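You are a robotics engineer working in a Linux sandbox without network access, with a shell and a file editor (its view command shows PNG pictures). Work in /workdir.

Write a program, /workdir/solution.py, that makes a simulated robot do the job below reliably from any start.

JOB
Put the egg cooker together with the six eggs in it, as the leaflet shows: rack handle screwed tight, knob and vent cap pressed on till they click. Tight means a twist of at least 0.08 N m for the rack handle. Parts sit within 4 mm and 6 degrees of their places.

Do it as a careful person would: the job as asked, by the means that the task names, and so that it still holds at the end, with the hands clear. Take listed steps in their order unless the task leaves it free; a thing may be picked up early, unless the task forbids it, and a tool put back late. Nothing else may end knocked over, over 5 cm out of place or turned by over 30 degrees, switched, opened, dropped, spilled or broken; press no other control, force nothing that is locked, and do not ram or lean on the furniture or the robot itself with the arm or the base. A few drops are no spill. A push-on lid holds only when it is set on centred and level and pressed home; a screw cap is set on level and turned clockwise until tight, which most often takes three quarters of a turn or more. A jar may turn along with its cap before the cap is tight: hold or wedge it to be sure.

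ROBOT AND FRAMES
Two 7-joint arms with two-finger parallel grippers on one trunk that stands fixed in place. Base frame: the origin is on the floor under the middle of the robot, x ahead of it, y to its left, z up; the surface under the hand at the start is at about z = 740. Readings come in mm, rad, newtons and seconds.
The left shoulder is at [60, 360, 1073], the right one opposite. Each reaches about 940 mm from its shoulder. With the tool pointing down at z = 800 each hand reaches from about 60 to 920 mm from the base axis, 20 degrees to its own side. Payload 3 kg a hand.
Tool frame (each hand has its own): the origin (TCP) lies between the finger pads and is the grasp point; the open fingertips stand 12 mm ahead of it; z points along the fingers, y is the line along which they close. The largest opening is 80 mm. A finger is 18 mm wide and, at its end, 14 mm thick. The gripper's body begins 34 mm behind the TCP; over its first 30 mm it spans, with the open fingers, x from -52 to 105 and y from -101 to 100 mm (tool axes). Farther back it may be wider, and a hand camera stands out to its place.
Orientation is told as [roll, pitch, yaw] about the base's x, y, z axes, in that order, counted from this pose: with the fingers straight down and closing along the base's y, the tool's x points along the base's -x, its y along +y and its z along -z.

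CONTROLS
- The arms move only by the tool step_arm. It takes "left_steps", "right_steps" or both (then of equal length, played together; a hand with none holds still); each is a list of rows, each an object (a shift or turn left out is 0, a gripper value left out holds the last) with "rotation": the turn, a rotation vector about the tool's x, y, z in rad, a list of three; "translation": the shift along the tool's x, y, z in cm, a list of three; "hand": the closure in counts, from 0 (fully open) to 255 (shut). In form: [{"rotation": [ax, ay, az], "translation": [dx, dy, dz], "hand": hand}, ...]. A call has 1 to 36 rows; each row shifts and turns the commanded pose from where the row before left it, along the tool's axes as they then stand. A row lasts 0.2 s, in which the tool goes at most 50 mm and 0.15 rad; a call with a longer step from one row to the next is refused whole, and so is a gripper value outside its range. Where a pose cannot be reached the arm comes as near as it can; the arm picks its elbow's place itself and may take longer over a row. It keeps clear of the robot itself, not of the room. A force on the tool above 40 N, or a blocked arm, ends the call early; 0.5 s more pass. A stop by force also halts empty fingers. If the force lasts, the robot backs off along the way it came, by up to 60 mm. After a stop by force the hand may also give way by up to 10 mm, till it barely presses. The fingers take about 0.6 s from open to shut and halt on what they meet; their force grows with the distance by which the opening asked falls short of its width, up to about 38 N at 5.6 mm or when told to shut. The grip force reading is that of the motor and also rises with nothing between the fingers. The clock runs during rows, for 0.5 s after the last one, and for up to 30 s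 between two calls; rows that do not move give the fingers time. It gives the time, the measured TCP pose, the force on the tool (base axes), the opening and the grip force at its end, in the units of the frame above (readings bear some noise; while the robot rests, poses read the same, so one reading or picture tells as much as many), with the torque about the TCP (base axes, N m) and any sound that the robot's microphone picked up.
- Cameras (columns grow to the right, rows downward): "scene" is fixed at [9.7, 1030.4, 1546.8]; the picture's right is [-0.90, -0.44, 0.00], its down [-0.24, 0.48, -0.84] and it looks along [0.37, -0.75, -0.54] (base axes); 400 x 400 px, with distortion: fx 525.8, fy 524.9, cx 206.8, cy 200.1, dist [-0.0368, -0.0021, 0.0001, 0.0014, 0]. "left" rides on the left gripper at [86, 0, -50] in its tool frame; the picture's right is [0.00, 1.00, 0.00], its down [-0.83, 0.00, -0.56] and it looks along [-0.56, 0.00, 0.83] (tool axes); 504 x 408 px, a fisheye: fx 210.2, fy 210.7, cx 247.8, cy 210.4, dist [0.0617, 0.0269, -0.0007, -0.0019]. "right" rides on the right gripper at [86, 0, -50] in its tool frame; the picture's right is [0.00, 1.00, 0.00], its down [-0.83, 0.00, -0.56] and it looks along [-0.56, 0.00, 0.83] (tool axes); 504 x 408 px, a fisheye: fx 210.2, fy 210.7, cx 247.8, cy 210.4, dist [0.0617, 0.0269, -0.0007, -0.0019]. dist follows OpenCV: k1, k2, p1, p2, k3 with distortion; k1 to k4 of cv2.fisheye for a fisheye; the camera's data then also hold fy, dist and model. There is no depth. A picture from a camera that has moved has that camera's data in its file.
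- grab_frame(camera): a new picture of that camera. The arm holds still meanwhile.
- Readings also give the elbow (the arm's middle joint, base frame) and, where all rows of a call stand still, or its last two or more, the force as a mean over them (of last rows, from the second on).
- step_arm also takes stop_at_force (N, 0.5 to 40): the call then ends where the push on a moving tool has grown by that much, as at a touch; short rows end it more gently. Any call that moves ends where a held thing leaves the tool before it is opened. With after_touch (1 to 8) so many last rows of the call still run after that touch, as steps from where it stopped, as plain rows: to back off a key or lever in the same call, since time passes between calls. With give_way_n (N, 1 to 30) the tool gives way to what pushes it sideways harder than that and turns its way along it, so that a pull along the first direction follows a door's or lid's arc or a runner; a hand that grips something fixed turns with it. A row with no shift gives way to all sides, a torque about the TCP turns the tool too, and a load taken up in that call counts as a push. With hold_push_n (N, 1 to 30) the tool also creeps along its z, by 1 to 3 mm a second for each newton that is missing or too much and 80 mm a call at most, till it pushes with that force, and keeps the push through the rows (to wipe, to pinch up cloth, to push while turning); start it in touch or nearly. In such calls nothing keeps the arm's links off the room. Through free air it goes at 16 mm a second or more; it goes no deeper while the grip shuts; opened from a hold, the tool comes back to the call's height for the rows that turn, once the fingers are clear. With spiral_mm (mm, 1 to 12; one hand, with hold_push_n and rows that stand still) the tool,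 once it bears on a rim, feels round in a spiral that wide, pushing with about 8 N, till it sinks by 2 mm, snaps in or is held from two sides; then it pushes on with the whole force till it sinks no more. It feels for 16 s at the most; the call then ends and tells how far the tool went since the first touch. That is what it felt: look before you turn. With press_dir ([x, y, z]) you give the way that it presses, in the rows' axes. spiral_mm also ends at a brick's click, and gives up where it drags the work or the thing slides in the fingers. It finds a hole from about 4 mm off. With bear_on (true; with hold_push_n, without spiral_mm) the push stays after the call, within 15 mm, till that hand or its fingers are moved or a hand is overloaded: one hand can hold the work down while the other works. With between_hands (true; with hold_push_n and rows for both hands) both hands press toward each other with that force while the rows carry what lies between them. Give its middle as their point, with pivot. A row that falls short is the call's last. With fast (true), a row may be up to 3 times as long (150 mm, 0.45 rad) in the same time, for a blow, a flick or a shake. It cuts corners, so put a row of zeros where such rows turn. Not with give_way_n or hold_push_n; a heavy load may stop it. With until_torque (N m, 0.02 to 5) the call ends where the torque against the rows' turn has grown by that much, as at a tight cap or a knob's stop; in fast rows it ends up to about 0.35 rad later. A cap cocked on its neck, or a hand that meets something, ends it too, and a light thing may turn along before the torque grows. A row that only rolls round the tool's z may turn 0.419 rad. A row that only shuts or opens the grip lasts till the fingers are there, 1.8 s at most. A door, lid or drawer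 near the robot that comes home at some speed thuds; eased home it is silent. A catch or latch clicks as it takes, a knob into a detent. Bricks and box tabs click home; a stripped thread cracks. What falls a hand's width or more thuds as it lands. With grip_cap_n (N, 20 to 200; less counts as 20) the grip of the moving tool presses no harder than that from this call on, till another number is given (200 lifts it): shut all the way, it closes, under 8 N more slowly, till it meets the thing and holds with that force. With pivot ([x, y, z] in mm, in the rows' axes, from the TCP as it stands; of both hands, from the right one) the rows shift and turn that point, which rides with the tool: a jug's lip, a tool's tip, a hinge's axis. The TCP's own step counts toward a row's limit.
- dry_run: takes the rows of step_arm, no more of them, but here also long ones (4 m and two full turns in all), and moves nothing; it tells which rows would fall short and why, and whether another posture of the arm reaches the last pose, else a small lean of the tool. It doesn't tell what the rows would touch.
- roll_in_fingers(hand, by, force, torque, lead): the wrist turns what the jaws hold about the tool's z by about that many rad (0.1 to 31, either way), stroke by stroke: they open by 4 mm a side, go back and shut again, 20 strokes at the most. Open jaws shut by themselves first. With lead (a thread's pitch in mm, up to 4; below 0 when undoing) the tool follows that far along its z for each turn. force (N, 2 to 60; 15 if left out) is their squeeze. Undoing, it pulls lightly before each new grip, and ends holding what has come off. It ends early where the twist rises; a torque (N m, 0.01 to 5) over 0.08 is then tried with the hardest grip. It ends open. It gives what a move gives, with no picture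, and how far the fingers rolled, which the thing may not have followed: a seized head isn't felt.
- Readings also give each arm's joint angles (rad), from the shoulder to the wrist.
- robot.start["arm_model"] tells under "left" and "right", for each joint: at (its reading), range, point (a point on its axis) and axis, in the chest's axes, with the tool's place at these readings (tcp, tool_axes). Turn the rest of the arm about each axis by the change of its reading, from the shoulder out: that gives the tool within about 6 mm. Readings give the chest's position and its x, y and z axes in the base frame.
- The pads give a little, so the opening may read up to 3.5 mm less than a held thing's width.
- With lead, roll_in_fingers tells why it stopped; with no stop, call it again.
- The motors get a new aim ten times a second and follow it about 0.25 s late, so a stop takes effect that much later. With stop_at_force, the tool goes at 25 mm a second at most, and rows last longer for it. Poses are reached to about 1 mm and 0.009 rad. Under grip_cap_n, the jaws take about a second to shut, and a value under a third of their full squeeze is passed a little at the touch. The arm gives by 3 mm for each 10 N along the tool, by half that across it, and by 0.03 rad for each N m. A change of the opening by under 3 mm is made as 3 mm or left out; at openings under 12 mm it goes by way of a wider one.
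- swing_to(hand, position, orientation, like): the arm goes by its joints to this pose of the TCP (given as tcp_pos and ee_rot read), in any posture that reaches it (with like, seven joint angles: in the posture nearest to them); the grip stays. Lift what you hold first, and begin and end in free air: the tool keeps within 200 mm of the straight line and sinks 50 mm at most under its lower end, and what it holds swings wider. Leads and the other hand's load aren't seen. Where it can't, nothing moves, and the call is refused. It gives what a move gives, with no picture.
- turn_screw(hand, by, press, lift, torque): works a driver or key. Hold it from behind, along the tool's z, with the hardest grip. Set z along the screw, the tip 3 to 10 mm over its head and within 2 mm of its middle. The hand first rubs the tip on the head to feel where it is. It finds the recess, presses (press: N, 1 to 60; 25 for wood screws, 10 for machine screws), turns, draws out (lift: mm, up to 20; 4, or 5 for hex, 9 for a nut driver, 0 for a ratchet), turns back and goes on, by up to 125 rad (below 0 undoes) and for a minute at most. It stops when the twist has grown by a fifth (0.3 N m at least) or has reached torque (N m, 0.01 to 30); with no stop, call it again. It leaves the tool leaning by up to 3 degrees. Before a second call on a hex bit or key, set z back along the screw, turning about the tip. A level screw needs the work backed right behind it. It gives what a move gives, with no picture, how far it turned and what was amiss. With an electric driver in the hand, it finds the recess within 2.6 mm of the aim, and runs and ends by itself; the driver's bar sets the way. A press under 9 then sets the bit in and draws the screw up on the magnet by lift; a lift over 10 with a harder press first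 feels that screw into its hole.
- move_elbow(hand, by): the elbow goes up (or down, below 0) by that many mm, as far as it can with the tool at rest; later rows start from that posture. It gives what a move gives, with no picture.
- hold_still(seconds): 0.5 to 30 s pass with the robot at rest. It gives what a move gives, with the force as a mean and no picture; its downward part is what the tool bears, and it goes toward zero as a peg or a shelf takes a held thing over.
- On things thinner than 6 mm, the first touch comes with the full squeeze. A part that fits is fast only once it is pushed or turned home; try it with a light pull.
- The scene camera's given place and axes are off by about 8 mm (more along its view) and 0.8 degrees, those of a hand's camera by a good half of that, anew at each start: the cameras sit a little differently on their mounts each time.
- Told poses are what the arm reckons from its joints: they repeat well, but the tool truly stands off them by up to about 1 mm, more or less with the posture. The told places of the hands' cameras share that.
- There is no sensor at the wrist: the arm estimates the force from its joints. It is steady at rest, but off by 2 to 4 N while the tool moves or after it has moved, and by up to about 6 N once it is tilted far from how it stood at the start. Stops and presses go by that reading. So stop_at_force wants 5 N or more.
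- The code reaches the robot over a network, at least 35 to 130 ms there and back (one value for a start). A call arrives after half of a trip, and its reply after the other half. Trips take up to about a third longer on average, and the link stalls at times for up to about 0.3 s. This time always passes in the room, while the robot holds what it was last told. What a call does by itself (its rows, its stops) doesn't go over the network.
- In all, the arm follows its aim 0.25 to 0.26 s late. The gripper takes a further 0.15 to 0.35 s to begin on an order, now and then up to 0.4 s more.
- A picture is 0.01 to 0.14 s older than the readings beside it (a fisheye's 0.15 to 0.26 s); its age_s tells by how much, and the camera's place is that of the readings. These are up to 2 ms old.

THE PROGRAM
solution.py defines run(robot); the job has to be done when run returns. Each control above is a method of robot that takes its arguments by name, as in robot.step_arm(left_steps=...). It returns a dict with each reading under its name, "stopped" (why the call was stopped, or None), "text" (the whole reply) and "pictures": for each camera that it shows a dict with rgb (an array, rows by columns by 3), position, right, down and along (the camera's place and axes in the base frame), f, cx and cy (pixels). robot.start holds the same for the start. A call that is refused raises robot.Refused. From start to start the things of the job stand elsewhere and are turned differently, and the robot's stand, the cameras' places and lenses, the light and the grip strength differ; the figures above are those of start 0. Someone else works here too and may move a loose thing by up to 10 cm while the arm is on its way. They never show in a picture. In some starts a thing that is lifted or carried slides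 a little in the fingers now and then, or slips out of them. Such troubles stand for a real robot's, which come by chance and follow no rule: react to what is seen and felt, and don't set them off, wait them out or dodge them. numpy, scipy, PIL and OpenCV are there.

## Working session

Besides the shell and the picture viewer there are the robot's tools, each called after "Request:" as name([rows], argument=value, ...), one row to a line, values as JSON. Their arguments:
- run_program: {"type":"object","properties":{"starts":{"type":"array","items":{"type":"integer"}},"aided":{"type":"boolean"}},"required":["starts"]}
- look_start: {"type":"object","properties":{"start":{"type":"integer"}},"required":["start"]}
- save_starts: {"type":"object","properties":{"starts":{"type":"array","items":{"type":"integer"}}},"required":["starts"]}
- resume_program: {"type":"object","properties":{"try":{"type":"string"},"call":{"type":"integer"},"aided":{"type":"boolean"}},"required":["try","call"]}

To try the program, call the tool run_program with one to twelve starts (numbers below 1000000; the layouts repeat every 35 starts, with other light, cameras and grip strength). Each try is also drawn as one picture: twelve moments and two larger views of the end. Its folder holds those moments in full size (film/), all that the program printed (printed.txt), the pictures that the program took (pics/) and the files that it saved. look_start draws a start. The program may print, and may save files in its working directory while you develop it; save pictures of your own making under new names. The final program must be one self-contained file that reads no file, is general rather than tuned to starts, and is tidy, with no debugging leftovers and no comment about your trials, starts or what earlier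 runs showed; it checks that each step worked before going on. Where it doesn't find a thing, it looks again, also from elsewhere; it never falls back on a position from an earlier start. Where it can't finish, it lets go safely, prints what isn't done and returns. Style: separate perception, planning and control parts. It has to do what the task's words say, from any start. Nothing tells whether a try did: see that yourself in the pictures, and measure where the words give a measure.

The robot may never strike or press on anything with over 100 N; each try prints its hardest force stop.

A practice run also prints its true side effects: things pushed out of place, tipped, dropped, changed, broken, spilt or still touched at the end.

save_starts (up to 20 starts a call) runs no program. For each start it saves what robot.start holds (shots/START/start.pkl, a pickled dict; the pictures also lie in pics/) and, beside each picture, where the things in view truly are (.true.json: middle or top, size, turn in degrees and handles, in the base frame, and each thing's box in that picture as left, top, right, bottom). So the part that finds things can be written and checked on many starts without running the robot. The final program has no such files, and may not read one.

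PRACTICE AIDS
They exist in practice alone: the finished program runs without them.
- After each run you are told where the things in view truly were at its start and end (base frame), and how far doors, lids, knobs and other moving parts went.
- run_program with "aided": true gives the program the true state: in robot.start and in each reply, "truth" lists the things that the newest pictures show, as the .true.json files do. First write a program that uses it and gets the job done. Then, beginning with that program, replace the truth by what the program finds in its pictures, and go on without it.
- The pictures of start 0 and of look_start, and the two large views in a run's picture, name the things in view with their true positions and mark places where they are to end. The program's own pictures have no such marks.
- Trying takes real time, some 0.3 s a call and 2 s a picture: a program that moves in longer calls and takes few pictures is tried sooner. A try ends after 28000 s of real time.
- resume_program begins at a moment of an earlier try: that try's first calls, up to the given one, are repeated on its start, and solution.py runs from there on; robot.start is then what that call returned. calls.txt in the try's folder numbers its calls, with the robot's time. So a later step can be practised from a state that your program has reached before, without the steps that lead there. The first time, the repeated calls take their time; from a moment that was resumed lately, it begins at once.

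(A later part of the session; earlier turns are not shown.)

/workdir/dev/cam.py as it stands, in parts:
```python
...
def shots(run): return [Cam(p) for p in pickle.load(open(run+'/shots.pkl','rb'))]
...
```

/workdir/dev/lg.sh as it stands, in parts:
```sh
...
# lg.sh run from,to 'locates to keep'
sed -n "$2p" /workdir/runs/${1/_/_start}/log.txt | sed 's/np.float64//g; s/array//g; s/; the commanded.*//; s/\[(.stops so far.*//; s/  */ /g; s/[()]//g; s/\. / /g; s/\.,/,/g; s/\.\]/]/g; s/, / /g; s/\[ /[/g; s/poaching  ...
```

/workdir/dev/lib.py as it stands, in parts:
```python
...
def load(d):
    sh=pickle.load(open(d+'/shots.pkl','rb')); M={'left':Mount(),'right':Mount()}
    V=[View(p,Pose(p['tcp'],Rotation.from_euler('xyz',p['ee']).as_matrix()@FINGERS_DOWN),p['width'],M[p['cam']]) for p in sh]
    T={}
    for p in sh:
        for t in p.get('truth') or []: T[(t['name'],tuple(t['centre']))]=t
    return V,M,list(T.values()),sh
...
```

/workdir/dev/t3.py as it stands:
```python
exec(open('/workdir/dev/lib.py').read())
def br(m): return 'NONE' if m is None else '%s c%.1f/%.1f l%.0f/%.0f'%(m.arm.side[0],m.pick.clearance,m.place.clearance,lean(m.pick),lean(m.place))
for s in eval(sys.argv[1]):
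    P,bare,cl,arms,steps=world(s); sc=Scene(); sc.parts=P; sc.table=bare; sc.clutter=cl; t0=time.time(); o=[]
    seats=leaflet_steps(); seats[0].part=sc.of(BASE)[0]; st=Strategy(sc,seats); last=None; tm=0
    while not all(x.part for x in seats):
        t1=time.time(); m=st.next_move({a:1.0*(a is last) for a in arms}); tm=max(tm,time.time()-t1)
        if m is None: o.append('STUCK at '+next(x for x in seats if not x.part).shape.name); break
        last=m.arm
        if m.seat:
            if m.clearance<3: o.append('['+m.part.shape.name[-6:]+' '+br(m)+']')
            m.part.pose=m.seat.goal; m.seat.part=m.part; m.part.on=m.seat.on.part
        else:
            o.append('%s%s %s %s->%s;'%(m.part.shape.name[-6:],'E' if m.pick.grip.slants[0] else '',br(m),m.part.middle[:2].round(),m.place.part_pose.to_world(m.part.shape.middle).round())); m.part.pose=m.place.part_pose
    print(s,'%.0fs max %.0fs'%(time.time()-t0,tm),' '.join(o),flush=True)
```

```bash
cd /workdir; python3 - <<'EOF'
import pickle,numpy as np,glob,os
sh=pickle.load(open('/workdir/runs/025_start105/shots.pkl','rb')); last=None
for i,p in enumerate(sh):
    for t in p['truth'] or []:
        if t['name']=='water beaker' and (last is None or abs(t['tilt']-last)>1): print(i,t['centre'],t['tilt']); last=t['tilt']
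EOF
n=$(grep -n "shot 75 " runs/025_start105/log.txt | cut -d: -f1); sed -n "$((n-2)),$((n+16))p" runs/025_start105/log.txt | sed 's/np.float64//g; s/array//g' | cut -c1-150
```

```text
0 [441.0, -202.0, 773.0] 0
53 [366.0, -110.0, 789.0] 22
#278 step l 34  t689.6 [366.8, -389.9, 819.1] [-0.1, -10.8, -80.3] F [-2.2, -1.4, 0.1] w 53.5 g 0.1  
#279 step l 2  t690.6 [369.8, -390.6, 822.4] [0.4, -10.9, -79.8] F [-2.2, 0.1, 0.3] w 53.5 g 0.0  
#280 shot 75 left 
>   locate egg 0.53 [-0.   0.3 -1. ] [-0.   0.  -2.4]
#281 step l 2  t691.8 [371.1, -391.2, 818.3] [-1.1, -11.4, -80.1] F [-2.3, -0.4, 0.6] w 53.5 g 0.0  
#282 step l 10 {'stop_at_force': 8} t694.4 [370.1, -389.7, 775.5] [-1.0, -11.0, -80.1] F [-0.6, -1.2, 2.3] w 53.5 g 0.0  
#283 step l 1 {'grip_cap_n': 20} t696.3 [370.0, -389.7, 775.4] [-1.0, -11.0, -80.1] F [-0.5, -1.1, 2.1] w 41.2 g 16.0  
#284 step l 4  t697.7 [370.2, -390.6, 790.6] [-1.0, -11.0, -80.1] F [0.1, 0.6, -0.1] w 41.2 g 16.1  
#285 step l 30  t704.5 [436.9, 8.4, 845.9] [-0.1, 10.1, 130.3] F [-0.2, -0.1, 0.6] w 41.2 g 16.0  
#286 step l 2  t705.5 [439.1, 6.5, 844.8] [0.2, 9.8, 129.5] F [0.2, 0.4, 0.6] w 41.2 g 16.5  
#287 shot 76 left 
>   held egg [0.87 0.78 0.7 ] [ 0.9 -1.  -0.1] [0.8 0.2 0.1]
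>   locate rack 0.37 [ 4.5 -1.8  0.7] [0.  0.  0.4]
#288 step l 3  t707.2 [447.8, -4.5, 832.8] [0.9, 9.9, 129.7] F [-1.1, -0.5, 1.2] w 41.2 g 16.0  
#289 step l 13 {'stop_at_force': 5} t710.1 [447.6, -4.1, 820.2] [0.9, 9.8, 129.6] F [-0.1, 0.6, 1.6] w 41.2 g 16.0 stopped in row 11 (left hand): touc
>   touch -0.7
#290 step l 1  t711.3 [447.6, -4.1, 820.2] [0.9, 9.8, 129.6] F [0.3, 0.3, 1.7] w 48.3 g 0.1  
#291 step l 5  t712.9 [447.5, -4.3, 840.0] [0.9, 9.8, 129.6] F [-0.4, 0.5, -0.7] w 48.3 g 0.2  
#292 step l 3  t714.1 [447.4, -4.4, 864.8] [0.9, 9.9, 129.6] F [-0.3, -0.8, -1.1] w 48.3 g 0.1  
```

```bash
cd /workdir; ls; wc -l src/*; cat dev/final.py; cat dev/mk.sh
```

```text
dev
pics
runs
shots
solution.py
src
start0
v
    20 src/a_head.py
   328 src/b_geom.py
    83 src/c_parts.py
   159 src/d_see.py
    49 src/d_see2.py
   327 src/d_see3.py
   169 src/d_see4.py
   116 src/e_kin.py
   423 src/f_plan.py
   169 src/f_plan2.py
   154 src/g_ctl.py
   529 src/h_job.py
  2526 total
import glob,ast,re,sys,collections
src=''.join(open(f).read() for f in sorted(glob.glob('/workdir/src/[a-h]_*.py')))
lines=[l for l in src.split('\n') if '#DEV' not in l]; out='\n'.join(lines)
open(sys.argv[1] if len(sys.argv)>1 else '/workdir/solution.py','w').write(out)
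tree=ast.parse(out)
for i,l in enumerate(lines,1):
    if len(l)>120: print('long',i,len(l),l.strip()[:70])
    if l!=l.rstrip(): print('trailing',i)
    if 'log(' in l and 'np.log(' not in l and 'math.log(' not in l: print('log',i,l)
for f in ast.walk(tree):
    if isinstance(f,ast.FunctionDef):
        st={n.id for n in ast.walk(f) if isinstance(n,ast.Name) and isinstance(n.ctx,ast.Store)}|{a.arg for a in f.args.args}
        ld={n.id for n in ast.walk(f) if isinstance(n,ast.Name) and isinstance(n.ctx,ast.Load)}
        u=st-ld-{'_','self','cls'}
        if u: print('unused',f.name,f.lineno,u)
words=collections.Counter(re.findall(r'\w+',out))
defs=[n.name for n in ast.walk(tree) if isinstance(n,(ast.FunctionDef,ast.ClassDef))]+[t.id for n in tree.body if isinstance(n,ast.Assign) for x in n.targets for t in ast.walk(x) if isinstance(t,ast.Name)]
defs+=[n.attr for n in ast.walk(tree) if isinstance(n,ast.Attribute) and isinstance(n.ctx,ast.Store)]+[a.asname or a.name for n in tree.body if isinstance(n,(ast.Import,ast.ImportFrom)) for a in n.names]
print('once',sorted({d for d in defs if words[d]<2 and not d.startswith('__')}))
stores={n.attr for n in ast.walk(tree) if isinstance(n,ast.Attribute) and isinstance(n.ctx,ast.Store)}-{n.attr for n in ast.walk(tree) if isinstance(n,ast.Attribute) and isinstance(n.ctx,ast.Load)}
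print('never read',stores); print(len(lines),'lines',len(out),'bytes')
#!/bin/bash
# mk.sh extra files -> solution.py
cd /workdir; cat src/[a-h]_*.py "$@" > solution.py; python3 -c "import ast;ast.parse(open('solution.py').read())"
```

```bash
cd /workdir; python3 dev/final.py; sed -n 1,700p solution.py
```

```text
unused shows_to 158 {'eye'}
once ['run']
never read set()
2508 lines 128207 bytes
"""Assembles the egg cooker as its leaflet shows.

Order of work: beaker and timer knob, rack, rack handle, six eggs, upper tier,
four poaching cups, lid, vent cap.  Lengths are in mm, angles in rad.

The file has five parts: geometry (poses and shapes), perception (finding parts
in the hand cameras' pictures), planning (reach and clearance), control (moving
one arm) and the job itself.
"""
import copy
import itertools
import math

import cv2
import numpy as np
from scipy import ndimage
from scipy.sparse import csgraph, csr_matrix
from scipy.spatial import cKDTree
from scipy.spatial.transform import Rotation


# =============================================================================
# Geometry
# =============================================================================

UP = np.array([0.0, 0.0, 1.0])
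TABLE = 740.0


def unit(v):
    v = np.asarray(v, float)
    return v / (np.linalg.norm(v, axis=-1, keepdims=True) + 1e-12)


def turn(vector):
    """Rotation matrix of a rotation vector."""
    return cv2.Rodrigues(np.asarray(vector, float))[0]


def turn_vector(matrix):
    return Rotation.from_matrix(matrix).as_rotvec()


def about_z(angle):
    return turn(UP * angle)


def swing_between(a, b):
    """The smallest rotation that takes direction a to direction b."""
    normal = np.cross(a, b)
    size = np.linalg.norm(normal)
    if size < 1e-9:
        normal = np.cross(a, [1.0, 0.0, 0.0] if abs(a[0]) < 0.9 else [0.0, 1.0, 0.0])
    return turn(unit(normal) * math.atan2(size, np.dot(a, b)))


def wrap(angle, period=2 * math.pi):
    return (angle + period / 2) % period - period / 2


class Pose:
    """A place and a rotation; a @ b chains two poses."""

    def __init__(self, p=(0.0, 0.0, 0.0), R=None):
        self.p = np.array(p, float)
        self.R = np.eye(3) if R is None else np.array(R, float)

    @staticmethod
    def flat(x, y, z, yaw=0.0):
        return Pose([x, y, z], about_z(yaw))

    def __matmul__(self, other):
        return Pose(self.p + self.R @ other.p, self.R @ other.R)

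    def inverse(self):
        return Pose(-self.R.T @ self.p, self.R.T)

    def to_world(self, points):
        return np.asarray(points, float) @ self.R.T + self.p

    def to_local(self, points):
        return (np.asarray(points, float) - self.p) @ self.R

    def shifted(self, offset):
        return Pose(self.p + offset, self.R)

    def raised(self, height):
        return self.shifted(UP * height)

    def turned(self, matrix, pivot):
        return Pose(pivot + matrix @ (self.p - pivot), matrix @ self.R)

    def angle_to(self, other):
        return np.linalg.norm(turn_vector(other.R @ self.R.T))

    @property
    def axis(self):
        return self.R[:, 2]

    @property
    def tilt(self):
        return math.acos(np.clip(self.R[2, 2], -1, 1))

    @property
    def yaw(self):
        return math.atan2(self.R[1, 0] - self.R[0, 1], self.R[0, 0] + self.R[1, 1])


# Colour cues, as weights on the logarithms of red, green and blue.  An edge's
# cue says in which way its inner side differs from its outer side.
ANY = np.zeros(3)
BRIGHT = np.array([1.0, 1.0, 1.0]) / 3
TEAL = np.array([-1.0, 0.7, 0.3])
RED = np.array([1.0, -1.0, 0.0])
PALE = np.array([-1.0, 0.0, 1.0])


class Loop:
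    """A level edge with the form of a rounded rectangle or a circle."""

    def __init__(self, half, corner, z, cue, at=(0.0, 0.0), keep=None, spacing=4.0):
        hx, hy = (half, half) if np.isscalar(half) else half
        points, normals = [], []
        arc_count = max(4, round(corner * math.pi / 2 / spacing))
        for quarter, (sx, sy) in enumerate(((1, 1), (-1, 1), (-1, -1), (1, -1))):
            angles = (quarter + (np.arange(arc_count) + 0.5) / arc_count) * math.pi / 2
            out = np.stack([np.cos(angles), np.sin(angles)], 1)
            centre = np.array([sx * (hx - corner), sy * (hy - corner)])
            points.append(centre + corner * out)
            normals.append(out)
            following = centre * ((-1, 1) if quarter % 2 == 0 else (1, -1))
            count = round(np.linalg.norm(following - centre) / spacing)
            side = np.array([-math.sin(quarter * math.pi / 2), math.cos(quarter * math.pi / 2)])
            shares = (np.arange(count)[:, None] + 0.5) / max(count, 1)
            points.append(centre + shares * (following - centre) + corner * side)
            normals.append(np.tile(side, (count, 1)))
        points, normals = np.concatenate(points) + at, np.concatenate(normals)
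        if keep:
            normals, points = normals[keep(points)], points[keep(points)]
        self.points = np.column_stack([points, np.full(len(points), z)])
        self.normals = np.column_stack([normals, np.zeros(len(points))])
        self.tangents = np.cross(UP, self.normals)
        self.z, self.cue = z, cue

    def shows_to(self, eye):
        """An edge at the part's foot shows from below, any other from above."""
        return eye[2] > self.z if self.z else eye[2] < 0


class Line:
    """A straight edge that shows from any side."""

    def __init__(self, start, end, outward, cue):
        self.points = np.linspace(start, end, 5)
        self.tangents, self.normals = (np.tile(unit(v), (5, 1)) for v in (np.subtract(end, start), outward))
        self.cue = cue

    def shows_to(self, eye):
        return True


def circle(radius, z, cue, at=(0.0, 0.0)):
    return Loop(radius, radius, z, cue, at, spacing=3.0)


class Prism:
    """An upright solid on a rounded rectangle."""

    def __init__(self, half, corner, z0, z1, at=(0.0, 0.0)):
        self.half, self.corner, self.at = np.broadcast_to(half, 2), corner, np.array(at)
        self.z0, self.z1 = z0, z1

    def distance(self, points):
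        q = np.abs(points[..., :2] - self.at) - self.half + self.corner
        side = (np.hypot(np.maximum(q[..., 0], 0), np.maximum(q[..., 1], 0))
                + np.minimum(q.max(-1), 0) - self.corner)
        end = np.maximum(self.z0 - points[..., 2], points[..., 2] - self.z1)
        return np.hypot(np.maximum(side, 0), np.maximum(end, 0)) + np.minimum(np.maximum(side, end), 0)

    def surface(self, spacing):
        """Points that cover the solid's skin."""
        levels = np.linspace(self.z0, self.z1, math.ceil((self.z1 - self.z0) / spacing) + 1)
        grids = [np.linspace(-h, h, math.ceil(2 * h / spacing) + 1) for h in self.half]
        x, y = (g.ravel() for g in np.meshgrid(*grids))
        rim = (np.abs(x) == self.half[0]) | (np.abs(y) == self.half[1])
        flat = np.column_stack([x, y])
        core = np.clip(flat, self.corner - self.half, self.half - self.corner)
        reach = np.linalg.norm(flat - core, axis=1, keepdims=True)
        flat = core + unit(flat - core) * np.minimum(reach, self.corner) + self.at
        layers = [flat if z in (self.z0, self.z1) else flat[rim] for z in levels]
        return np.concatenate([np.column_stack([f, np.full(len(f), z)]) for f, z in zip(layers, levels)])


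class Lathe:
    """A solid of revolution, from (radius, height) pairs that go upward."""

    def __init__(self, profile, cue=None, at=(0.0, 0.0)):
        self.profile = np.array([(0, profile[0][1]), *profile, (0, profile[-1][1])], float)
        self.cue, self.at = cue, np.array([*at, 0.0])
        self.steps = np.diff(self.profile, axis=0)
        self.faces = unit(self.steps[:, ::-1] * (1, -1))
        self.z0, self.z1 = self.profile[0, 1], self.profile[-1, 1]

    def radius_at(self, z):
        return np.interp(z, self.profile[1:-1, 1], self.profile[1:-1, 0], left=0, right=0)

    def distance(self, points):
        r = np.hypot(points[..., 0] - self.at[0], points[..., 1] - self.at[1])
        z = points[..., 2]
        nearest = np.full(r.shape, np.inf)
        for (r0, z0), (dr, dz) in zip(self.profile, self.steps):
            share = np.clip(((r - r0) * dr + (z - z0) * dz) / (dr * dr + dz * dz), 0, 1)
            nearest = np.minimum(nearest, (r - r0 - share * dr) ** 2 + (z - z0 - share * dz) ** 2)
        return np.sqrt(nearest) * np.where(r < self.radius_at(z), -1, 1)

    def _along_profile(self, spacing):
        """Points on the profile and the profile's normals there."""
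        counts = np.maximum(1, np.round(np.linalg.norm(self.steps, axis=1) / spacing)).astype(int)
        index = np.repeat(np.arange(len(counts)), counts)
        shares = np.concatenate([(np.arange(n) + 0.5) / n for n in counts])
        return self.profile[index] + shares[:, None] * self.steps[index], self.faces[index]

    def surface(self, spacing):
        rings = np.concatenate([self._along_profile(spacing)[0], self.profile])
        angles = [np.linspace(0, 2 * math.pi, math.ceil(2 * math.pi * r / spacing) + 1, endpoint=False)
                  for r, _ in rings]
        return self.at + np.concatenate([np.column_stack([r * np.cos(a), r * np.sin(a), np.full(len(a), z)])
                                         for (r, z), a in zip(rings, angles)])

    def outline(self, eye):
        """Points of the outline as seen from eye, with their outward normals."""
        eye = eye - self.at
        reach, bearing = math.hypot(eye[0], eye[1]) + 1e-6, math.atan2(eye[1], eye[0])
        rz, normal = self._along_profile(2.5)
        cosine = (rz[:, 0] - normal[:, 1] * (eye[2] - rz[:, 1]) / np.maximum(normal[:, 0], 1e-6)) / reach
        seen = np.abs(cosine) < 0.98
        angles = bearing + np.concatenate([np.arccos(cosine[seen]), -np.arccos(cosine[seen])])
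        rz, normal = np.tile(rz[seen], (2, 1)), np.tile(normal[seen], (2, 1))

        def revolve(pairs, angles):
            return np.column_stack([pairs[:, 0] * np.cos(angles), pairs[:, 0] * np.sin(angles), pairs[:, 1]])

        points, normals = [revolve(rz, angles)], [revolve(normal, angles)]
        for (r, z), below, above in zip(self.profile[1:-1], self.faces[:-1], self.faces[1:]):
            if below[0] * above[1] - below[1] * above[0] <= 0:
                continue
            angles = bearing + np.linspace(0, 2 * math.pi, max(12, round(2.5 * r)), endpoint=False)
            facing = [n[0] * (reach * np.cos(angles - bearing) - r) + n[1] * (eye[2] - z) for n in (below, above)]
            edge = facing[0] * facing[1] < 0
            blend = np.abs(facing[1][edge, None]) * below + np.abs(facing[0][edge, None]) * above
            points.append(revolve(np.tile((r, z), (edge.sum(), 1)), angles[edge]))
            normals.append(revolve(unit(blend), angles[edge]))
        return np.concatenate(points) + self.at, np.concatenate(normals)


class Shape:
    """A part's solids, visible edges and colour; the origin is the middle of its foot."""

    def __init__(self, name, solids, loops=(), tint=(0, 0, 0), plain=0.5, symmetry=0, tilts=(0,), fallen=(),
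                 decks=(), bulk=(), hollow=False):
        self.name, self.solids, self.loops = name, solids, loops
        self.tint = np.array(tint)  # its colour against the table top's, as View.tints counts it
        self.plain = plain  # the support, in close pictures, from which its pose is beyond doubt
        self.symmetry = symmetry  # smallest turn that leaves it alike; 0 for a round part
        self.tilts = np.radians(tilts)  # tilts of its axis at which it usually rests on the table
        self.all_tilts = np.radians([*tilts, *fallen])  # and those that it may take after a fall
        self.decks = decks  # heights at which other parts may come to lie on it
        self.hollow = hollow  # it fits over solid parts that sit in the cooker
        self.skin = np.concatenate([s.surface(6.0) for s in solids])
        self.fine_skin = np.concatenate([s.surface(1.0) for s in (*solids, *bulk)]).astype(np.float32)
        self.height = max(s.z1 for s in solids)
        self.middle = UP * self.height / 2
        self.radius = np.hypot(self.skin[:, 0], self.skin[:, 1]).max()
        self.reach = np.linalg.norm(self.skin - self.middle, axis=1).max()

    def distance(self, points):
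        return np.min([s.distance(points) for s in self.solids], axis=0)

    def barred_by(self, parts):
        """Those of the parts in whose place it can't be."""
        return [part for part in parts if not (self.hollow and part.on) or part.shape.hollow]

    def resting(self, tilt):
        """Its pose at that tilt, counted from the point of the table under its middle."""
        R = turn([0, tilt, 0])
        return Pose(-R @ self.middle - UP * ((self.skin - self.middle) @ R[2]).min(), R)

    def settled(self, pose, floor=TABLE):
        """The pose in which it comes to rest on a floor when it is let go at a pose."""
        tilt = min(self.all_tilts, key=lambda tilt: abs(tilt - pose.tilt))
        axis = about_z(math.atan2(pose.axis[1], pose.axis[0])) @ turn([0, tilt, 0]) @ UP
        pose = pose.turned(swing_between(pose.axis, axis), pose.to_world(self.middle))
        return pose.raised(floor - pose.to_world(self.skin)[:, 2].min())

    def alike_near(self, goal, pose):
        """The goal, turned about its axis as near to the pose as leaves the shape looking the same."""
        yaw = (goal.inverse() @ pose).yaw
        return goal @ Pose(R=about_z(yaw - wrap(yaw, self.symmetry) if self.symmetry else yaw))

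    def edges(self, eye):
        """Edge points, their tangents, outward normals and cues, as seen from eye."""
        parts = [(loop.points, loop.tangents, loop.normals, loop.cue) for loop in self.loops if loop.shows_to(eye)]
        for solid in self.solids:
            if isinstance(solid, Lathe) and solid.cue is not None:
                points, normals = solid.outline(eye)
                parts.append((points, unit(np.cross(normals, eye - points)), normals, solid.cue))
        if not parts:
            return (np.zeros((0, 3)),) * 4
        cues = np.concatenate([np.tile(part[3], (len(part[0]), 1)) for part in parts])
        return (*(np.concatenate([part[i] for part in parts]) for i in range(3)), cues)


class Part:
    """A shape at a pose in the base frame."""

    def __init__(self, shape, pose):
        self.shape, self.pose = shape, pose
        self.on = None  # the part that carries it, once it is in its seat
        self.strayed = False  # it was lost, and hasn't been taken since it was found again

    @property
    def middle(self):
        return self.pose.to_world(self.shape.middle)

    @property
    def skin(self):
        return self.pose.to_world(self.shape.skin)

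    @property
    def floor(self):
        """The height of its lowest point."""
        return self.skin[:, 2].min()

    def upended(self):
        """The same part, end for end."""
        return Part(self.shape, self.pose @ Pose(2 * self.shape.middle, turn([math.pi, 0, 0])))

    def overlaps(self, others):
        return any(a.distance(b.middle[None])[0] < 1
                   for other in self.shape.barred_by(others) for a, b in ((other, self), (self, other)))

    def distance(self, points):
        """Distance of points from the part; only a lower bound for far points."""
< truncated lines 348-427 >
...or line in (
    ((9, 41, 9), (9, 47, 9), (0, 0, 1)), ((9, 49, 7), (9, 49, -4), (0, 1, 0)),
    ((7, 49, -5.3), (-5, 49, -5.3), (0, 0, -1)), ((-9.5, 41, -5.3), (-9.5, 47, -5.3), (-1, 0, 0)))])


def finger_solids(opening):
    sections = (((9, 7), 7, -8, 12), ((9.5, 7), 12, -19, -8), ((10.5, 10), 16, -34, -19))
    return [Prism(half, 1, z0, z1, (0, side * (opening / 2 + out)))
            for side in (-1, 1) for half, out, z0, z1 in sections]

# =============================================================================
# Perception
# =============================================================================

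class Mount:
    """How a hand's camera truly sits, as a correction in the hand's axes."""

    def __init__(self):
        self.error = np.zeros(6)
        self.table_tint = np.zeros(3, np.float32)  # the table top's colour, as this camera renders it


class View:
    """One picture of a hand's fisheye camera, with the hand's pose and opening."""

    def __init__(self, picture, hand, opening, mount):
        self.hand, self.opening, self.mount = hand, opening, mount
        self.image = cv2.GaussianBlur(picture["rgb"].astype(np.float32), (0, 0), 0.7)
        u, _, vt = np.linalg.svd(np.array([picture["right"], picture["down"], picture["along"]], float).T)
        self.told = Pose(picture["position"], u @ vt)
        self.focal = np.array([picture["f"], picture.get("fy", picture["f"])])
        self.centre = np.array([picture["cx"], picture["cy"]])
        self.lens = np.array(picture["dist"], float)
        self.error = np.zeros(6)  # what this posture adds to the mount's error
        self.doubt = doubt(0.7, 0.0015)  # and how much that may be
        self.clear = self._clear_pixels()

    def of_hand(self):
        """The same picture in the tool's axes, for looking at the hand itself."""
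        view = copy.copy(self)
        view.hand, view.told = Pose(), self.hand.inverse() @ self.told
        view.error, view.doubt, view.clear = np.zeros(6), doubt(0, 0), np.ones_like(self.clear)
        return view

    @property
    def camera(self):
        shift, tilt = self.mount.error.reshape(2, 3) @ self.hand.R.T + self.error.reshape(2, 3)
        return Pose(self.told.p + shift, turn(tilt) @ self.told.R)

    def faces(self, part):
        """Whether some of the part may be in the field of view, and near enough to be measured."""
        offset = self.told.to_local(part.middle)
        return np.linalg.norm(offset) < 480 + part.shape.reach and offset[2] > -0.3 * part.shape.reach

    def project(self, points):
        q = self.camera.to_local(points)
        r = np.hypot(q[..., 0], q[..., 1]) + 1e-9
        angle = np.minimum(np.arctan2(r, q[..., 2]), 1.5)
        a2, k = angle * angle, self.lens
        bent = angle * (1 + a2 * (k[0] + a2 * (k[1] + a2 * (k[2] + a2 * k[3]))))
        return q[..., :2] * (bent / r)[..., None] * self.focal + self.centre

    def _clear_pixels(self):
        """Pixels inside the lens's circle that the hand itself doesn't cover."""
        rows, columns = np.indices(self.image.shape[:2])
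        clear = (np.hypot(columns - self.centre[0], rows - self.centre[1]) < 1.18 * self.focal[0]).astype(np.uint8)
        for solid in finger_solids(self.opening):
            pixels = self.project(self.hand.to_world(solid.surface(8.0)))
            cv2.fillConvexPoly(clear, cv2.convexHull(np.round(pixels).astype(np.int32)), 0)
        palm = self.project(self.hand.to_world([(PALM.half[0], y, PALM.z1) for y in range(-100, 101, 10)]))
        clear[rows > np.interp(columns, *palm.T) - 8] = 0
        return cv2.erode(clear, np.ones((7, 7), np.uint8), borderValue=0).astype(np.float32)

    def sample(self, pixels, image=None):
        image = self.image if image is None else image
        flat = np.asarray(pixels, np.float32).reshape(-1, 2)
        padded = np.zeros((-(-max(len(flat), 1) // 1024) * 1024, 2), np.float32)
        padded[:len(flat)] = flat
        values = cv2.remap(image, padded.reshape(-1, 1024, 2), None, cv2.INTER_LINEAR)
        return values.reshape(len(padded), -1)[:len(flat)].reshape(np.shape(pixels)[:-1] + image.shape[2:])

    def tints(self, points):
        """Logarithms of red over green, blue over green and brightness, against the table top's."""
        logs = np.log(self.sample(self.project(points)) + 12)
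        return logs @ np.array([[1, 0, 1 / 3], [-1, -1, 1 / 3], [0, 1, 1 / 3]], np.float32) - self.mount.table_tint

    def sees(self, points, parts=()):
        """Which points are in the picture and hidden neither by the hand nor by the parts."""
        seen = self.sample(self.project(points), self.clear) > 0.99
        eye = self.camera.p
        for part in parts:
            rays = unit(eye - points)
            along = np.einsum("ij,ij->i", part.middle - points, rays)
            miss = np.linalg.norm(points + np.maximum(along, 0)[:, None] * rays - part.middle, axis=1)
            index = np.flatnonzero(seen & (miss < part.shape.reach))
            gone = np.maximum(2.0, along[index] - part.shape.reach)
            end = np.minimum(along[index] + part.shape.reach, np.linalg.norm(eye - points[index], axis=1))
            while len(index):
                gap = part.shape.distance(part.pose.to_local(points[index] + gone[:, None] * rays[index]))
                seen[index[gap < -0.6]] = False
                gone = gone + np.maximum(gap, 2.0)
                going = (gap >= -0.6) & (gone < end)
                index, gone, end = index[going], gone[going], end[going]
        return seen


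class EdgeMatch:
    """A part's edges in one view, each paired with the picture's nearest fitting edge."""

    def __init__(self, view, part, others, span):
        self.view, self.part = view, part
        pose = part.pose
        local, tangents, normals, cues = part.shape.edges(pose.to_local(view.camera.p))
        seen = np.flatnonzero(view.sees(pose.to_world(local), [part, *others])) if len(local) else []
        self.local, self.count = local[seen], len(seen)
        if not self.count:
            return
        points = pose.to_world(self.local)
        pixels = view.project(points)
        slopes = np.stack([view.project(points + 0.1 * e) - pixels for e in np.eye(3)], -1) / 0.1
        along = np.einsum("nij,nj->ni", slopes, tangents[seen] @ pose.R.T)
        outward = np.einsum("nij,nj->ni", slopes, normals[seen] @ pose.R.T)
        self.across = unit(along)[:, ::-1] * (1, -1)
        self.across *= np.where(np.sum(self.across * outward, 1) < 0, -1, 1)[:, None]
        self.slope = np.einsum("ni,nij->nj", self.across, slopes)
        self.pixels, self.slopes, self.cues = pixels, slopes, cues[seen]
        offset, self.strength = self._search(pixels, unit(along), self.cues, span)
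        self.found = pixels + offset[:, None] * self.across
        # Points closer together than the picture can resolve count for less.
        self.share = np.clip(np.linalg.norm(along, axis=1) * 3.5 / 4, 0.15, 1)

    def _search(self, pixels, along, cues, span):
        offsets = np.arange(-math.ceil(2 * span) - 3, math.ceil(2 * span) + 4) / 2
        line = pixels[:, None] + offsets[:, None] * self.across[:, None]
        colours = sum(self.view.sample(line + k * along[:, None]) for k in (-1.0, 0.0, 1.0)) / 3
        inner, outer = colours[:, :-4], colours[:, 4:]
        step = np.linalg.norm(inner - outer, axis=2)
        ratio = np.log((inner + 12) / (outer + 12))
        cued = np.where(cues.any(1)[:, None], np.einsum("nsc,nc->ns", ratio, cues), np.linalg.norm(ratio, axis=2))
        peak = (step[:, 1:-1] >= step[:, :-2]) & (step[:, 1:-1] >= step[:, 2:])
        strength = np.where(peak, np.clip(cued[:, 1:-1], 0, None), 0)
        best = np.argmax(np.sqrt(strength) * np.exp(-0.5 * (offsets[3:-3] / span) ** 2), axis=1)
        rows = np.arange(len(best))
        before, at, after = (step[rows, best + k] for k in range(3))
        fine = np.clip(0.25 * (before - after) / np.minimum(before - 2 * at + after, -1e-6), -0.25, 0.25)
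        strength = strength[rows, best]
        strength[self.view.sample(line[rows, best + 3], self.view.clear) < 0.99] = 0
        return offsets[3:-3][best] + fine, strength

    def votes(self, shifts, width=1):
        """How much edge the picture shows within width pixels of the part's edges, for each of several shifts."""
        pixels = self.pixels + np.einsum("nij,sj->sni", self.slopes, shifts)
        inner, outer = (self.view.sample(pixels + k * self.across) for k in (-width, width))
        ratio = np.log((inner + 12) / (outer + 12))
        cued = np.where(self.cues.any(1), np.sum(ratio * self.cues, 2), np.linalg.norm(ratio, axis=2)).clip(0)
        return cued / (cued + 0.1) * (self.view.sample(pixels, self.view.clear) > 0.99) @ self.share

    def misses(self):
        """How far each found edge lies from the part's edge, in pixels."""
        return np.sum((self.found - self.view.project(self.part.pose.to_world(self.local))) * self.across, 1)

    def weights(self, tolerance):
        trust = np.clip((self.strength - 0.03) / 0.12, 0, 1)
        return self.share * trust / (1 + (self.misses() / tolerance) ** 2) ** 2

    def motion_slopes(self, pivot):
        """Change of the edges' pixel places with a shift of the part and a turn about pivot."""
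        return np.hstack([self.slope, np.cross(self.part.pose.to_world(self.local) - pivot, self.slope)])


MOUNT_DOUBT = 5.0, 0.007  # how far a camera's told place and axes may be off


def fit(views, parts, doubts, others=(), spans=(5, 3, 2), calibrate=False):
    """Shifts and turns the parts till their edges lie on the pictures' edges.

    A doubt is a 6 x 6 matrix whose columns are the shifts and turns that a part may plausibly be off by.
    With calibrate, the cameras' mounts are corrected as well.
    """
    mounts = list({id(view.mount): view.mount for view in views}.values()) if calibrate else []
    size = 6 * (len(parts) + len(mounts) + calibrate * len(views))
    taken = np.zeros(size)
    for span in spans:
        matches = [(i, j, EdgeMatch(view, part, [o for o in (*parts, *others) if o is not part], span))
                   for i, view in enumerate(views) for j, part in enumerate(parts) if view.faces(part)]
        for tolerance in (span, span / 2):
            normal, pull = np.eye(size), -taken
            for i, j, match in matches:
                if match.count < 4:
                    continue
                blocks, slopes = [j], [match.motion_slopes(parts[j].middle) @ doubts[j]]
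                if calibrate:
                    view = views[i]
                    moved = -match.motion_slopes(view.camera.p)
                    blocks += [len(parts) + mounts.index(view.mount), len(parts) + len(mounts) + i]
                    slopes += [moved @ doubt(*MOUNT_DOUBT, axes=view.hand.R), moved @ view.doubt]
                index = (6 * np.array(blocks)[:, None] + np.arange(6)).ravel()
                slopes, weights = np.hstack(slopes), match.weights(tolerance) / 0.7 ** 2
                normal[np.ix_(index, index)] += slopes.T @ (slopes * weights[:, None])
                pull[index] += slopes.T @ (weights * match.misses())
            step = np.linalg.solve(normal, pull)
            taken += step
            steps = iter(step.reshape(-1, 6))
            for part, matrix in zip(parts, doubts):
                change = matrix @ next(steps)
                part.pose = part.pose.turned(turn(change[3:]), part.middle).shifted(change[:3])
            for mount in mounts:
                mount.error += doubt(*MOUNT_DOUBT) @ next(steps)
            for view, change in zip(views, steps):
                view.error += view.doubt @ change


def doubt(shift, angle, axes=np.eye(3)):
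    """How far a pose may be off along and about the given axes."""
    matrix = np.zeros((6, 6))
    matrix[:3, :3], matrix[3:, 3:] = axes * shift, axes * angle
    return matrix


def learn_table_tint(views):
    """Takes the commonest yellowish colour of the work area as the table top's."""
    grid = np.mgrid[400:800:8, -450:350:8, TABLE:TABLE + 1].reshape(3, -1).T
    tints = np.concatenate([view.tints(grid[view.sees(grid)]) for view in views])
    mode = np.median(tints[tints[:, 1] < np.median(tints[:, 1])], axis=0)
    for _ in range(10):
        mode = np.average(tints, 0, np.exp(-0.5 * np.sum(((tints - mode) / (0.04, 0.07, 0.3)) ** 2, 1)))
    views[0].mount.table_tint += mode


def likeness(tints, shape, shaded=False):
    """How well colours suit a shape, from 0 to 1; in the hand's shade they are darker and duller."""
    offset = (tints - shape.tint) / (np.array([0.08, 0.1, 0.35]) + 0.3 * np.abs(shape.tint))
    if shaded:
        offset = offset / (1.5, 2.5, 4 if offset[2] < 0 else 1.2)
    return np.exp(-0.5 * np.sum(offset ** 2, -1))


def colour_of(views, part, others):
    """The part's usual tint in the pictures, taken well inside its outline."""
    skin = part.pose.to_world(part.shape.skin[::1 + len(part.shape.skin) // 300])
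    inside = skin + 3 * unit(part.middle - skin)
    tints = np.concatenate([view.tints(inside[view.sees(skin, [part, *others])]) for view in views])
    return np.median(tints, axis=0) if len(tints) else part.shape.tint


def edge_support(views, part, others):
    """How much of the part's edges the pictures show, all round it, from 0 to 1; None if it is hidden."""
    matched, expected = np.zeros(6), np.zeros(6)
    for match in (EdgeMatch(view, part, others, 2.5) for view in views if view.faces(part)):
        if match.count:
            sector = (np.arctan2(match.slope[:, 1], match.slope[:, 0]) * 3 / math.pi % 6).astype(int) % 6
            tolerance = np.maximum(1.5, 1.2 * np.linalg.norm(match.slope, axis=1))
            matched += np.bincount(sector, match.weights(tolerance), 6)
            expected += np.bincount(sector, match.share, 6)
    if expected.sum() < 4:
        return None
    return np.average(np.sqrt(matched / (expected + 1e-6)), weights=np.minimum(expected, 2)) ** 2


def exposure(views, part, others):
    """The largest share of the part's edges that one of the pictures can show."""
    edges = [part.pose.to_world(part.shape.edges(part.pose.to_local(view.camera.p))[0]) for view in views]
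    return max((view.sees(points, [part, *others]).mean() for view, points in zip(views, edges) if len(points)),
               default=0)


def support(views, part, others, shaded=False):
    """How well edges and colours bear out that the part is at its pose, from 0 to 1; None if it is hidden."""
    edges = edge_support(views, part, others)
    if edges is None:
        return None
    colour = likeness(colour_of(views, part, others), part.shape, shaded) ** 0.5
    return edges * colour * (roundness(views, part, others) if part.shape is EGG and not shaded else 1)


def novelty(views, part, others):
    """From 1 where the part's edges in the pictures are its own, to 0 where they are mostly those of the others."""
    own, total = 0, 1e-6
```

```bash
cd /workdir; (OMP_NUM_THREADS=1 timeout 550 python3 dev/t3.py "[18,3,7]" > /tmp/t3a.txt 2>&1 &) ; cat src/h_job.py | sed -n 1,290p
```

```text
# =============================================================================
# The job
# =============================================================================

# Where the left hand's camera surveys the table from: x, y, height, yaw and pitch in degrees.
SURVEY = [(360, 340, 340, 0, 15), (660, 340, 385, -70, 15), (630, 120, 385, -10, 8),
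          (520, 230, 385, -150, 10), (360, 70, 340, 40, 15)]
TIGHT = 0.15  # N m, for the rack handle
MOST_LEAN = math.radians(4.2)  # of an egg in its hole


class Load:
    """A part between the fingers."""

    def __init__(self, part, pick, hand, opening):
        self.part, self.grip, self.opening, self.origin = part, pick.grip, opening, part.pose
        self.in_hand = hand.inverse() @ part.pose
        self.in_hand.p[1] -= self.in_hand.to_world(UP * self.grip.heights[0])[1]


class Job:
    def __init__(self, robot):
        self.arms = [Arm(robot, "left"), Arm(robot, "right")]
        self.scene = Scene()
        self.seats = leaflet_steps()
        self.strategy = Strategy(self.scene, self.seats)
        self.load = None
        self.doubts = []
        self.straightened = []
        self.survey_shifts = itertools.cycle((0, 40, 20))

    def misgive(self, place, message, lost=None):
        """A picture that belies what is known is a trouble, unless a look after the same doubt has borne that out."""
        if not any(said == message and np.linalg.norm(place - where) < 6 for said, where in self.doubts):
            self.doubts.append((message, place))
            if lost:
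                self.forget(lost)
            raise Trouble(message)

    def forget(self, part):
        """Takes it that the part has to be found anew."""
        self.scene.parts.remove(part)
        for seat in self.seats:
            if seat.part is part:
                seat.part, seat.done = None, False

    # -- getting about

    def travel(self, pose, opening=None):
        """Takes the working hand, with what it holds, over everything to the pose."""
        arm, load = self.arm, self.load
        hand = np.concatenate([hand_skin(arm.opening), hand_skin(opening or arm.opening), WRIST_SKIN])
        terrain = Terrain(self.scene.others(load and load.part))
        if load:
            skin = load.in_hand.to_world(load.part.shape.skin)
            arm.hop(LowRoute(arm.kinematics, arm.pose, pose, hand, skin, terrain, self.scene.table).poses(), pose, 30)
        else:
            arm.hop(high_route(arm.kinematics, arm.pose, pose, hand, terrain), pose, 48, opening)

    def use(self, arm):
        """Makes the arm the working one; the other gets out of the way."""
        for other in sorted(self.arms, key=lambda other: other is arm):
            self.arm = other
            if other.twisted or other is not arm and other.miss(other.rest) > 20:
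                self.travel(other.rest)
                if other.twisted:
                    other.swing_to_rest()

    # -- finding things

    def overview(self):
        """Pictures of the whole table, from both hands; each time from places a little apart from the last."""
        views, shift = [], next(self.survey_shifts)
        for arm in self.arms:
            self.use(arm)
            sign = arm.kinematics.sign
            for x, y, height, yaw, pitch in SURVEY:
                place = (x - shift, sign * (y + shift), TABLE + height)
                self.travel(camera_at(place, math.radians(sign * yaw), math.radians(pitch)), 80)
                views.append(arm.look())
        return views

    def look_at(self, place, plan, preferred=None):
        """Pictures of a place from the poses that a plan gives for an arm, taken by the handier arm."""
        def merit(arm):
            effort = abs(np.linalg.norm((place - arm.kinematics.shoulder)[:2]) - 450)
            return 1000 * len(poses[arm]) + 500 * (arm is preferred) + 100 * (arm is self.arm) - effort

        poses, views = {arm: plan(arm.kinematics) for arm in self.arms}, []
        self.use(max(self.arms, key=merit))
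        for pose in poses[self.arm]:
            self.travel(pose, 80)
            views.append(self.arm.look())
        return views

    def look_closer(self, place, height=270, arm=None):
        terrain = Terrain(self.scene.parts)
        return self.look_at(place, lambda kinematics: lookouts(kinematics, terrain, place, height), arm)

    def examine(self, guess):
        """Looks at a part from all round; gives the best supported way in which it may lie, as (support, part)."""
        others = self.scene.others(guess)
        terrain = Terrain(others)
        unseen = [max(shape.height, 2 * shape.radius) for shape in self.scene.missing() if not shape.decks]
        lowest = TABLE + Terrain.CLUTTER_HEIGHT + max(unseen, default=0) + 5
        views = self.look_at(guess.middle, lambda kinematics: close_ups(kinematics, terrain, guess, lowest))
        score, part = identify(views, guess, others)
        log('EXAMINED', guess.shape.name, round(score, 2), guess.middle.round(), part.middle.round(1), round(np.degrees(part.pose.tilt)), (views, guess, others))  #DEV
        return score, part

    def survey(self):
        """Finds all parts, and learns the cameras' mounts and where the table is free."""
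        scene, views = self.scene, []
        for _ in range(2):
            views += self.overview()
            scene.calibrate(views)
            if scene.parts:
                scene.add_leaflet(views)
                hints = scene.complete(views, SURE)
                views += [view for hint in hints for view in self.look_closer(hint)]
                if hints:
                    scene.complete(views, LIKELY)
            if not scene.missing():
                break
        if not scene.of(BASE):
            raise Trouble("the cooker's base is nowhere to be seen")
        scene.refine(views)
        cells = np.dstack(np.mgrid[:Terrain.SIZE[0]:2, :Terrain.SIZE[1]:2]) * Terrain.CELL + Terrain.CORNER
        scene.table, scene.clutter = (np.kron(mask, np.ones((2, 2), bool))
                                      for mask in map_table(views, scene.parts, cells))
        self.seats[0].part, self.seats[0].done = scene.of(BASE)[0], True

    def adopt(self, part):
        """Notes a part that has been found again; it may have come to sit in its seat."""
        part.strayed = True
        self.scene.parts.append(part)
        for seat in self.seats:
            if seat.shape is part.shape and not seat.part and seat.on.part and not seat.fastens:
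                if seat.holds(part) and part.pose.tilt < min(MOST_LEAN, 2.5 / part.shape.radius):
                    seat.part, seat.done, part.on = part, True, seat.on.part

    def find_missing(self, views, place, doubtful):
        """Examines the places where the pictures suggest missing parts; finds that aren't plain go to doubtful."""
        scene = self.scene
        for shape in scene.missing():
            for guess in scene.guesses(views, shape, place)[:scene.lacks(shape) + 2]:
                examined = [part for _, part in doubtful if part.shape is shape]
                if scene.lacks(shape) and not guess.overlaps(scene.parts + examined):
                    score, part = self.examine(guess)
                    if score > shape.plain:
                        self.adopt(part)
                    else:
                        doubtful.append((score, part))
            if shape.decks and scene.lacks(shape):
                return  # the hand mustn't go low while a large part is unaccounted for

    def look_again(self, place, everywhere):
        """Brings the scene up to date round a place, and farther off if something is missing then."""
        self.arm.move(self.arm.pose.raised(max(0, TABLE + 280 - self.arm.pose.p[2])))
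        if self.arm.shortfalls:
            self.arm.swing_to_rest()
        doubtful = []
        for look in (lambda: self.look_closer(place), self.overview):
            views = look()
            self.scene.review(views)
            self.find_missing(views, place, doubtful)
            if not self.scene.missing() and not everywhere:
                break
        for score, part in best_finds(doubtful, self.scene.parts):
            if self.scene.lacks(part.shape) and score > 0.7 * part.shape.plain:
                self.adopt(part)

    def look_over_cooker(self, height, arm=None):
        top = self.scene.stack()[-1]
        views = self.look_closer(top.middle, top.middle[2] - TABLE + height, arm)
        self.scene.follow_cooker(views)
        return views

    def sits_right(self, views, seat):
        """Measures a part in its seat; tells whether it sits right, or None if it is hidden."""
        self.scene.move(seat.part, seat.shape.alike_near(seat.goal, seat.part.pose))
        seen = self.scene.locate(views, seat.part, doubt(2, 0.05), 6)
        toppled = seen and seat.shape is EGG and self.scene.lies_otherwise(views, seat.part)
        return seen and seat.holds(seat.part) and not toppled

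    def inspect(self, seats, arm=None):
        """Looks at the parts in these seats; any that two looks don't find sitting right has to be set in anew."""
        for height in (210, 170):
            views = self.look_over_cooker(height, arm)
            seats = [seat for seat in seats if self.sits_right(views, seat) is False]
            if not seats:
                return
        for seat in seats:
            self.forget(seat.part)
        raise Trouble(f"the {seats[0].shape.name} doesn't sit right")

    def inspect_loose(self, arm=None):
        """Inspects all that only lies in its seat, and that nothing covers yet."""
        top = self.scene.stack()[-1]
        self.inspect([seat for seat in self.seats if seat.part and not seat.fastens and not seat.shape.decks
                      and seat.part.on in (top, self.seats[0].part)], arm)

    # -- taking

    def reach_for(self, part, pick):
        """Brings the open fingers round the part, with a last look just before they get there."""
        arm = self.arm
        rise = part.skin[:, 2].max() - pick.hand.to_world(hand_skin(pick.grip.wide))[:, 2].min()
        self.travel(pick.hand.raised(rise + 10), pick.grip.wide)
        if not self.scene.locate([arm.look()], part, sliding(part.shape, 3, 0.3)):
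            self.misgive(part.middle, f"the {part.shape.name} isn't where it was", lost=part)
        hand = part.shape.alike_near(part.pose, pick.part_pose) @ pick.grasp
        if np.linalg.norm(hand.p - pick.hand.p) > max(pick.clearance, 4) or hand.angle_to(pick.hand) > 0.3:
            raise Shift(f"the {part.shape.name} has shifted")
        arm.move(hand.raised(rise + 6), 10)
        if not arm.feel_to(hand, 5, 8):
            arm.move(arm.pose.raised(30))
            raise Trouble(f"the hand didn't get round the {part.shape.name}")

    def take(self, part, pick):
        arm, grip = self.arm, pick.grip
        self.reach_for(part, pick)
        arm.set_opening(0, grip_cap_n=grip.force)
        if abs(arm.opening - grip.width + 1) > 3.5:
            self.open_and_rise(max(grip.wide, arm.opening + 8))
            raise Trouble(f"the fingers missed the {part.shape.name}")
        self.load, part.strayed = Load(part, pick, arm.pose, arm.opening), False
        self.lift()

    def past_handle(self, hand):
        """The sideways shift with which a held egg gets past the head of the rack handle."""
        for handle in self.scene.of(HANDLE):
            away = (hand.p - handle.middle) * (1, 1, 0)
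            if self.load.part.shape is EGG and handle.on and np.linalg.norm(away) < 80:
                return 10 * unit(away)
        return np.zeros(3)

    def lift(self):
        pose = self.arm.pose
        self.check_hold(self.arm.move(pose.raised(15).shifted(self.past_handle(pose)), 5))

    def check_hold(self, in_doubt=False):
        """Makes sure that the part is still between the fingers; they shut again if it may have slid."""
        arm, load = self.arm, self.load
        if in_doubt or arm.opening < load.opening - 3:
            arm.set_opening(0)
            load.opening = arm.opening
        if arm.opening < 8:
            self.load = None
            self.forget(load.part)
            raise Trouble(f"the {load.part.shape.name} slipped out of the fingers")

    def draw_out(self, move):
        """Draws a part that the fingers can't get round along the table; it has to be found anew then."""
        arm = self.arm
        self.travel(move.pick.hand.raised(10), 0)
        arm.touch_down(move.pick.hand)
        arm.move(arm.pose.raised(-1.5))
        arm.move(arm.pose.shifted(move.place.hand.p - move.pick.hand.p), 3, stop_at_force=12)
        arm.move(arm.pose.raised(30))
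        self.forget(move.part)
        raise DeadEnd(f"the {move.part.shape.name} can't be taken where it lies")

    # -- setting down

    def carry(self, pose):
        """Takes the held part to the hand's pose, and sees how it lies in the fingers then; gives the picture."""
        arm, load = self.arm, self.load
        if np.linalg.norm((pose.p - arm.pose.p)[:2]) < 12 and pose.angle_to(arm.pose) < 0.35:
            self.check_hold(arm.move(pose, 10))
        else:
            self.travel(pose)
            self.check_hold()
        view = arm.look()
        load.part.pose = view.hand @ load.in_hand
        self.scene.locate_held(view, load.part)
        load.in_hand = view.hand.inverse() @ load.part.pose
        return view

    def locate_carrier(self, view, seat, reach):
        """Measures the part that a seat is on, starting from its proper height, so that errors don't add up."""
        part = seat.on.part
        self.scene.move(part, part.pose.raised(seat.on.level - part.pose.p[2]))
        return self.scene.locate([view], part, sliding(part.shape, 1.5, 0.5), reach)

    def aim(self, place, seat=None):
        """Holds the part just over the place, looks, and tells the hand's pose that sets it down there."""
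```

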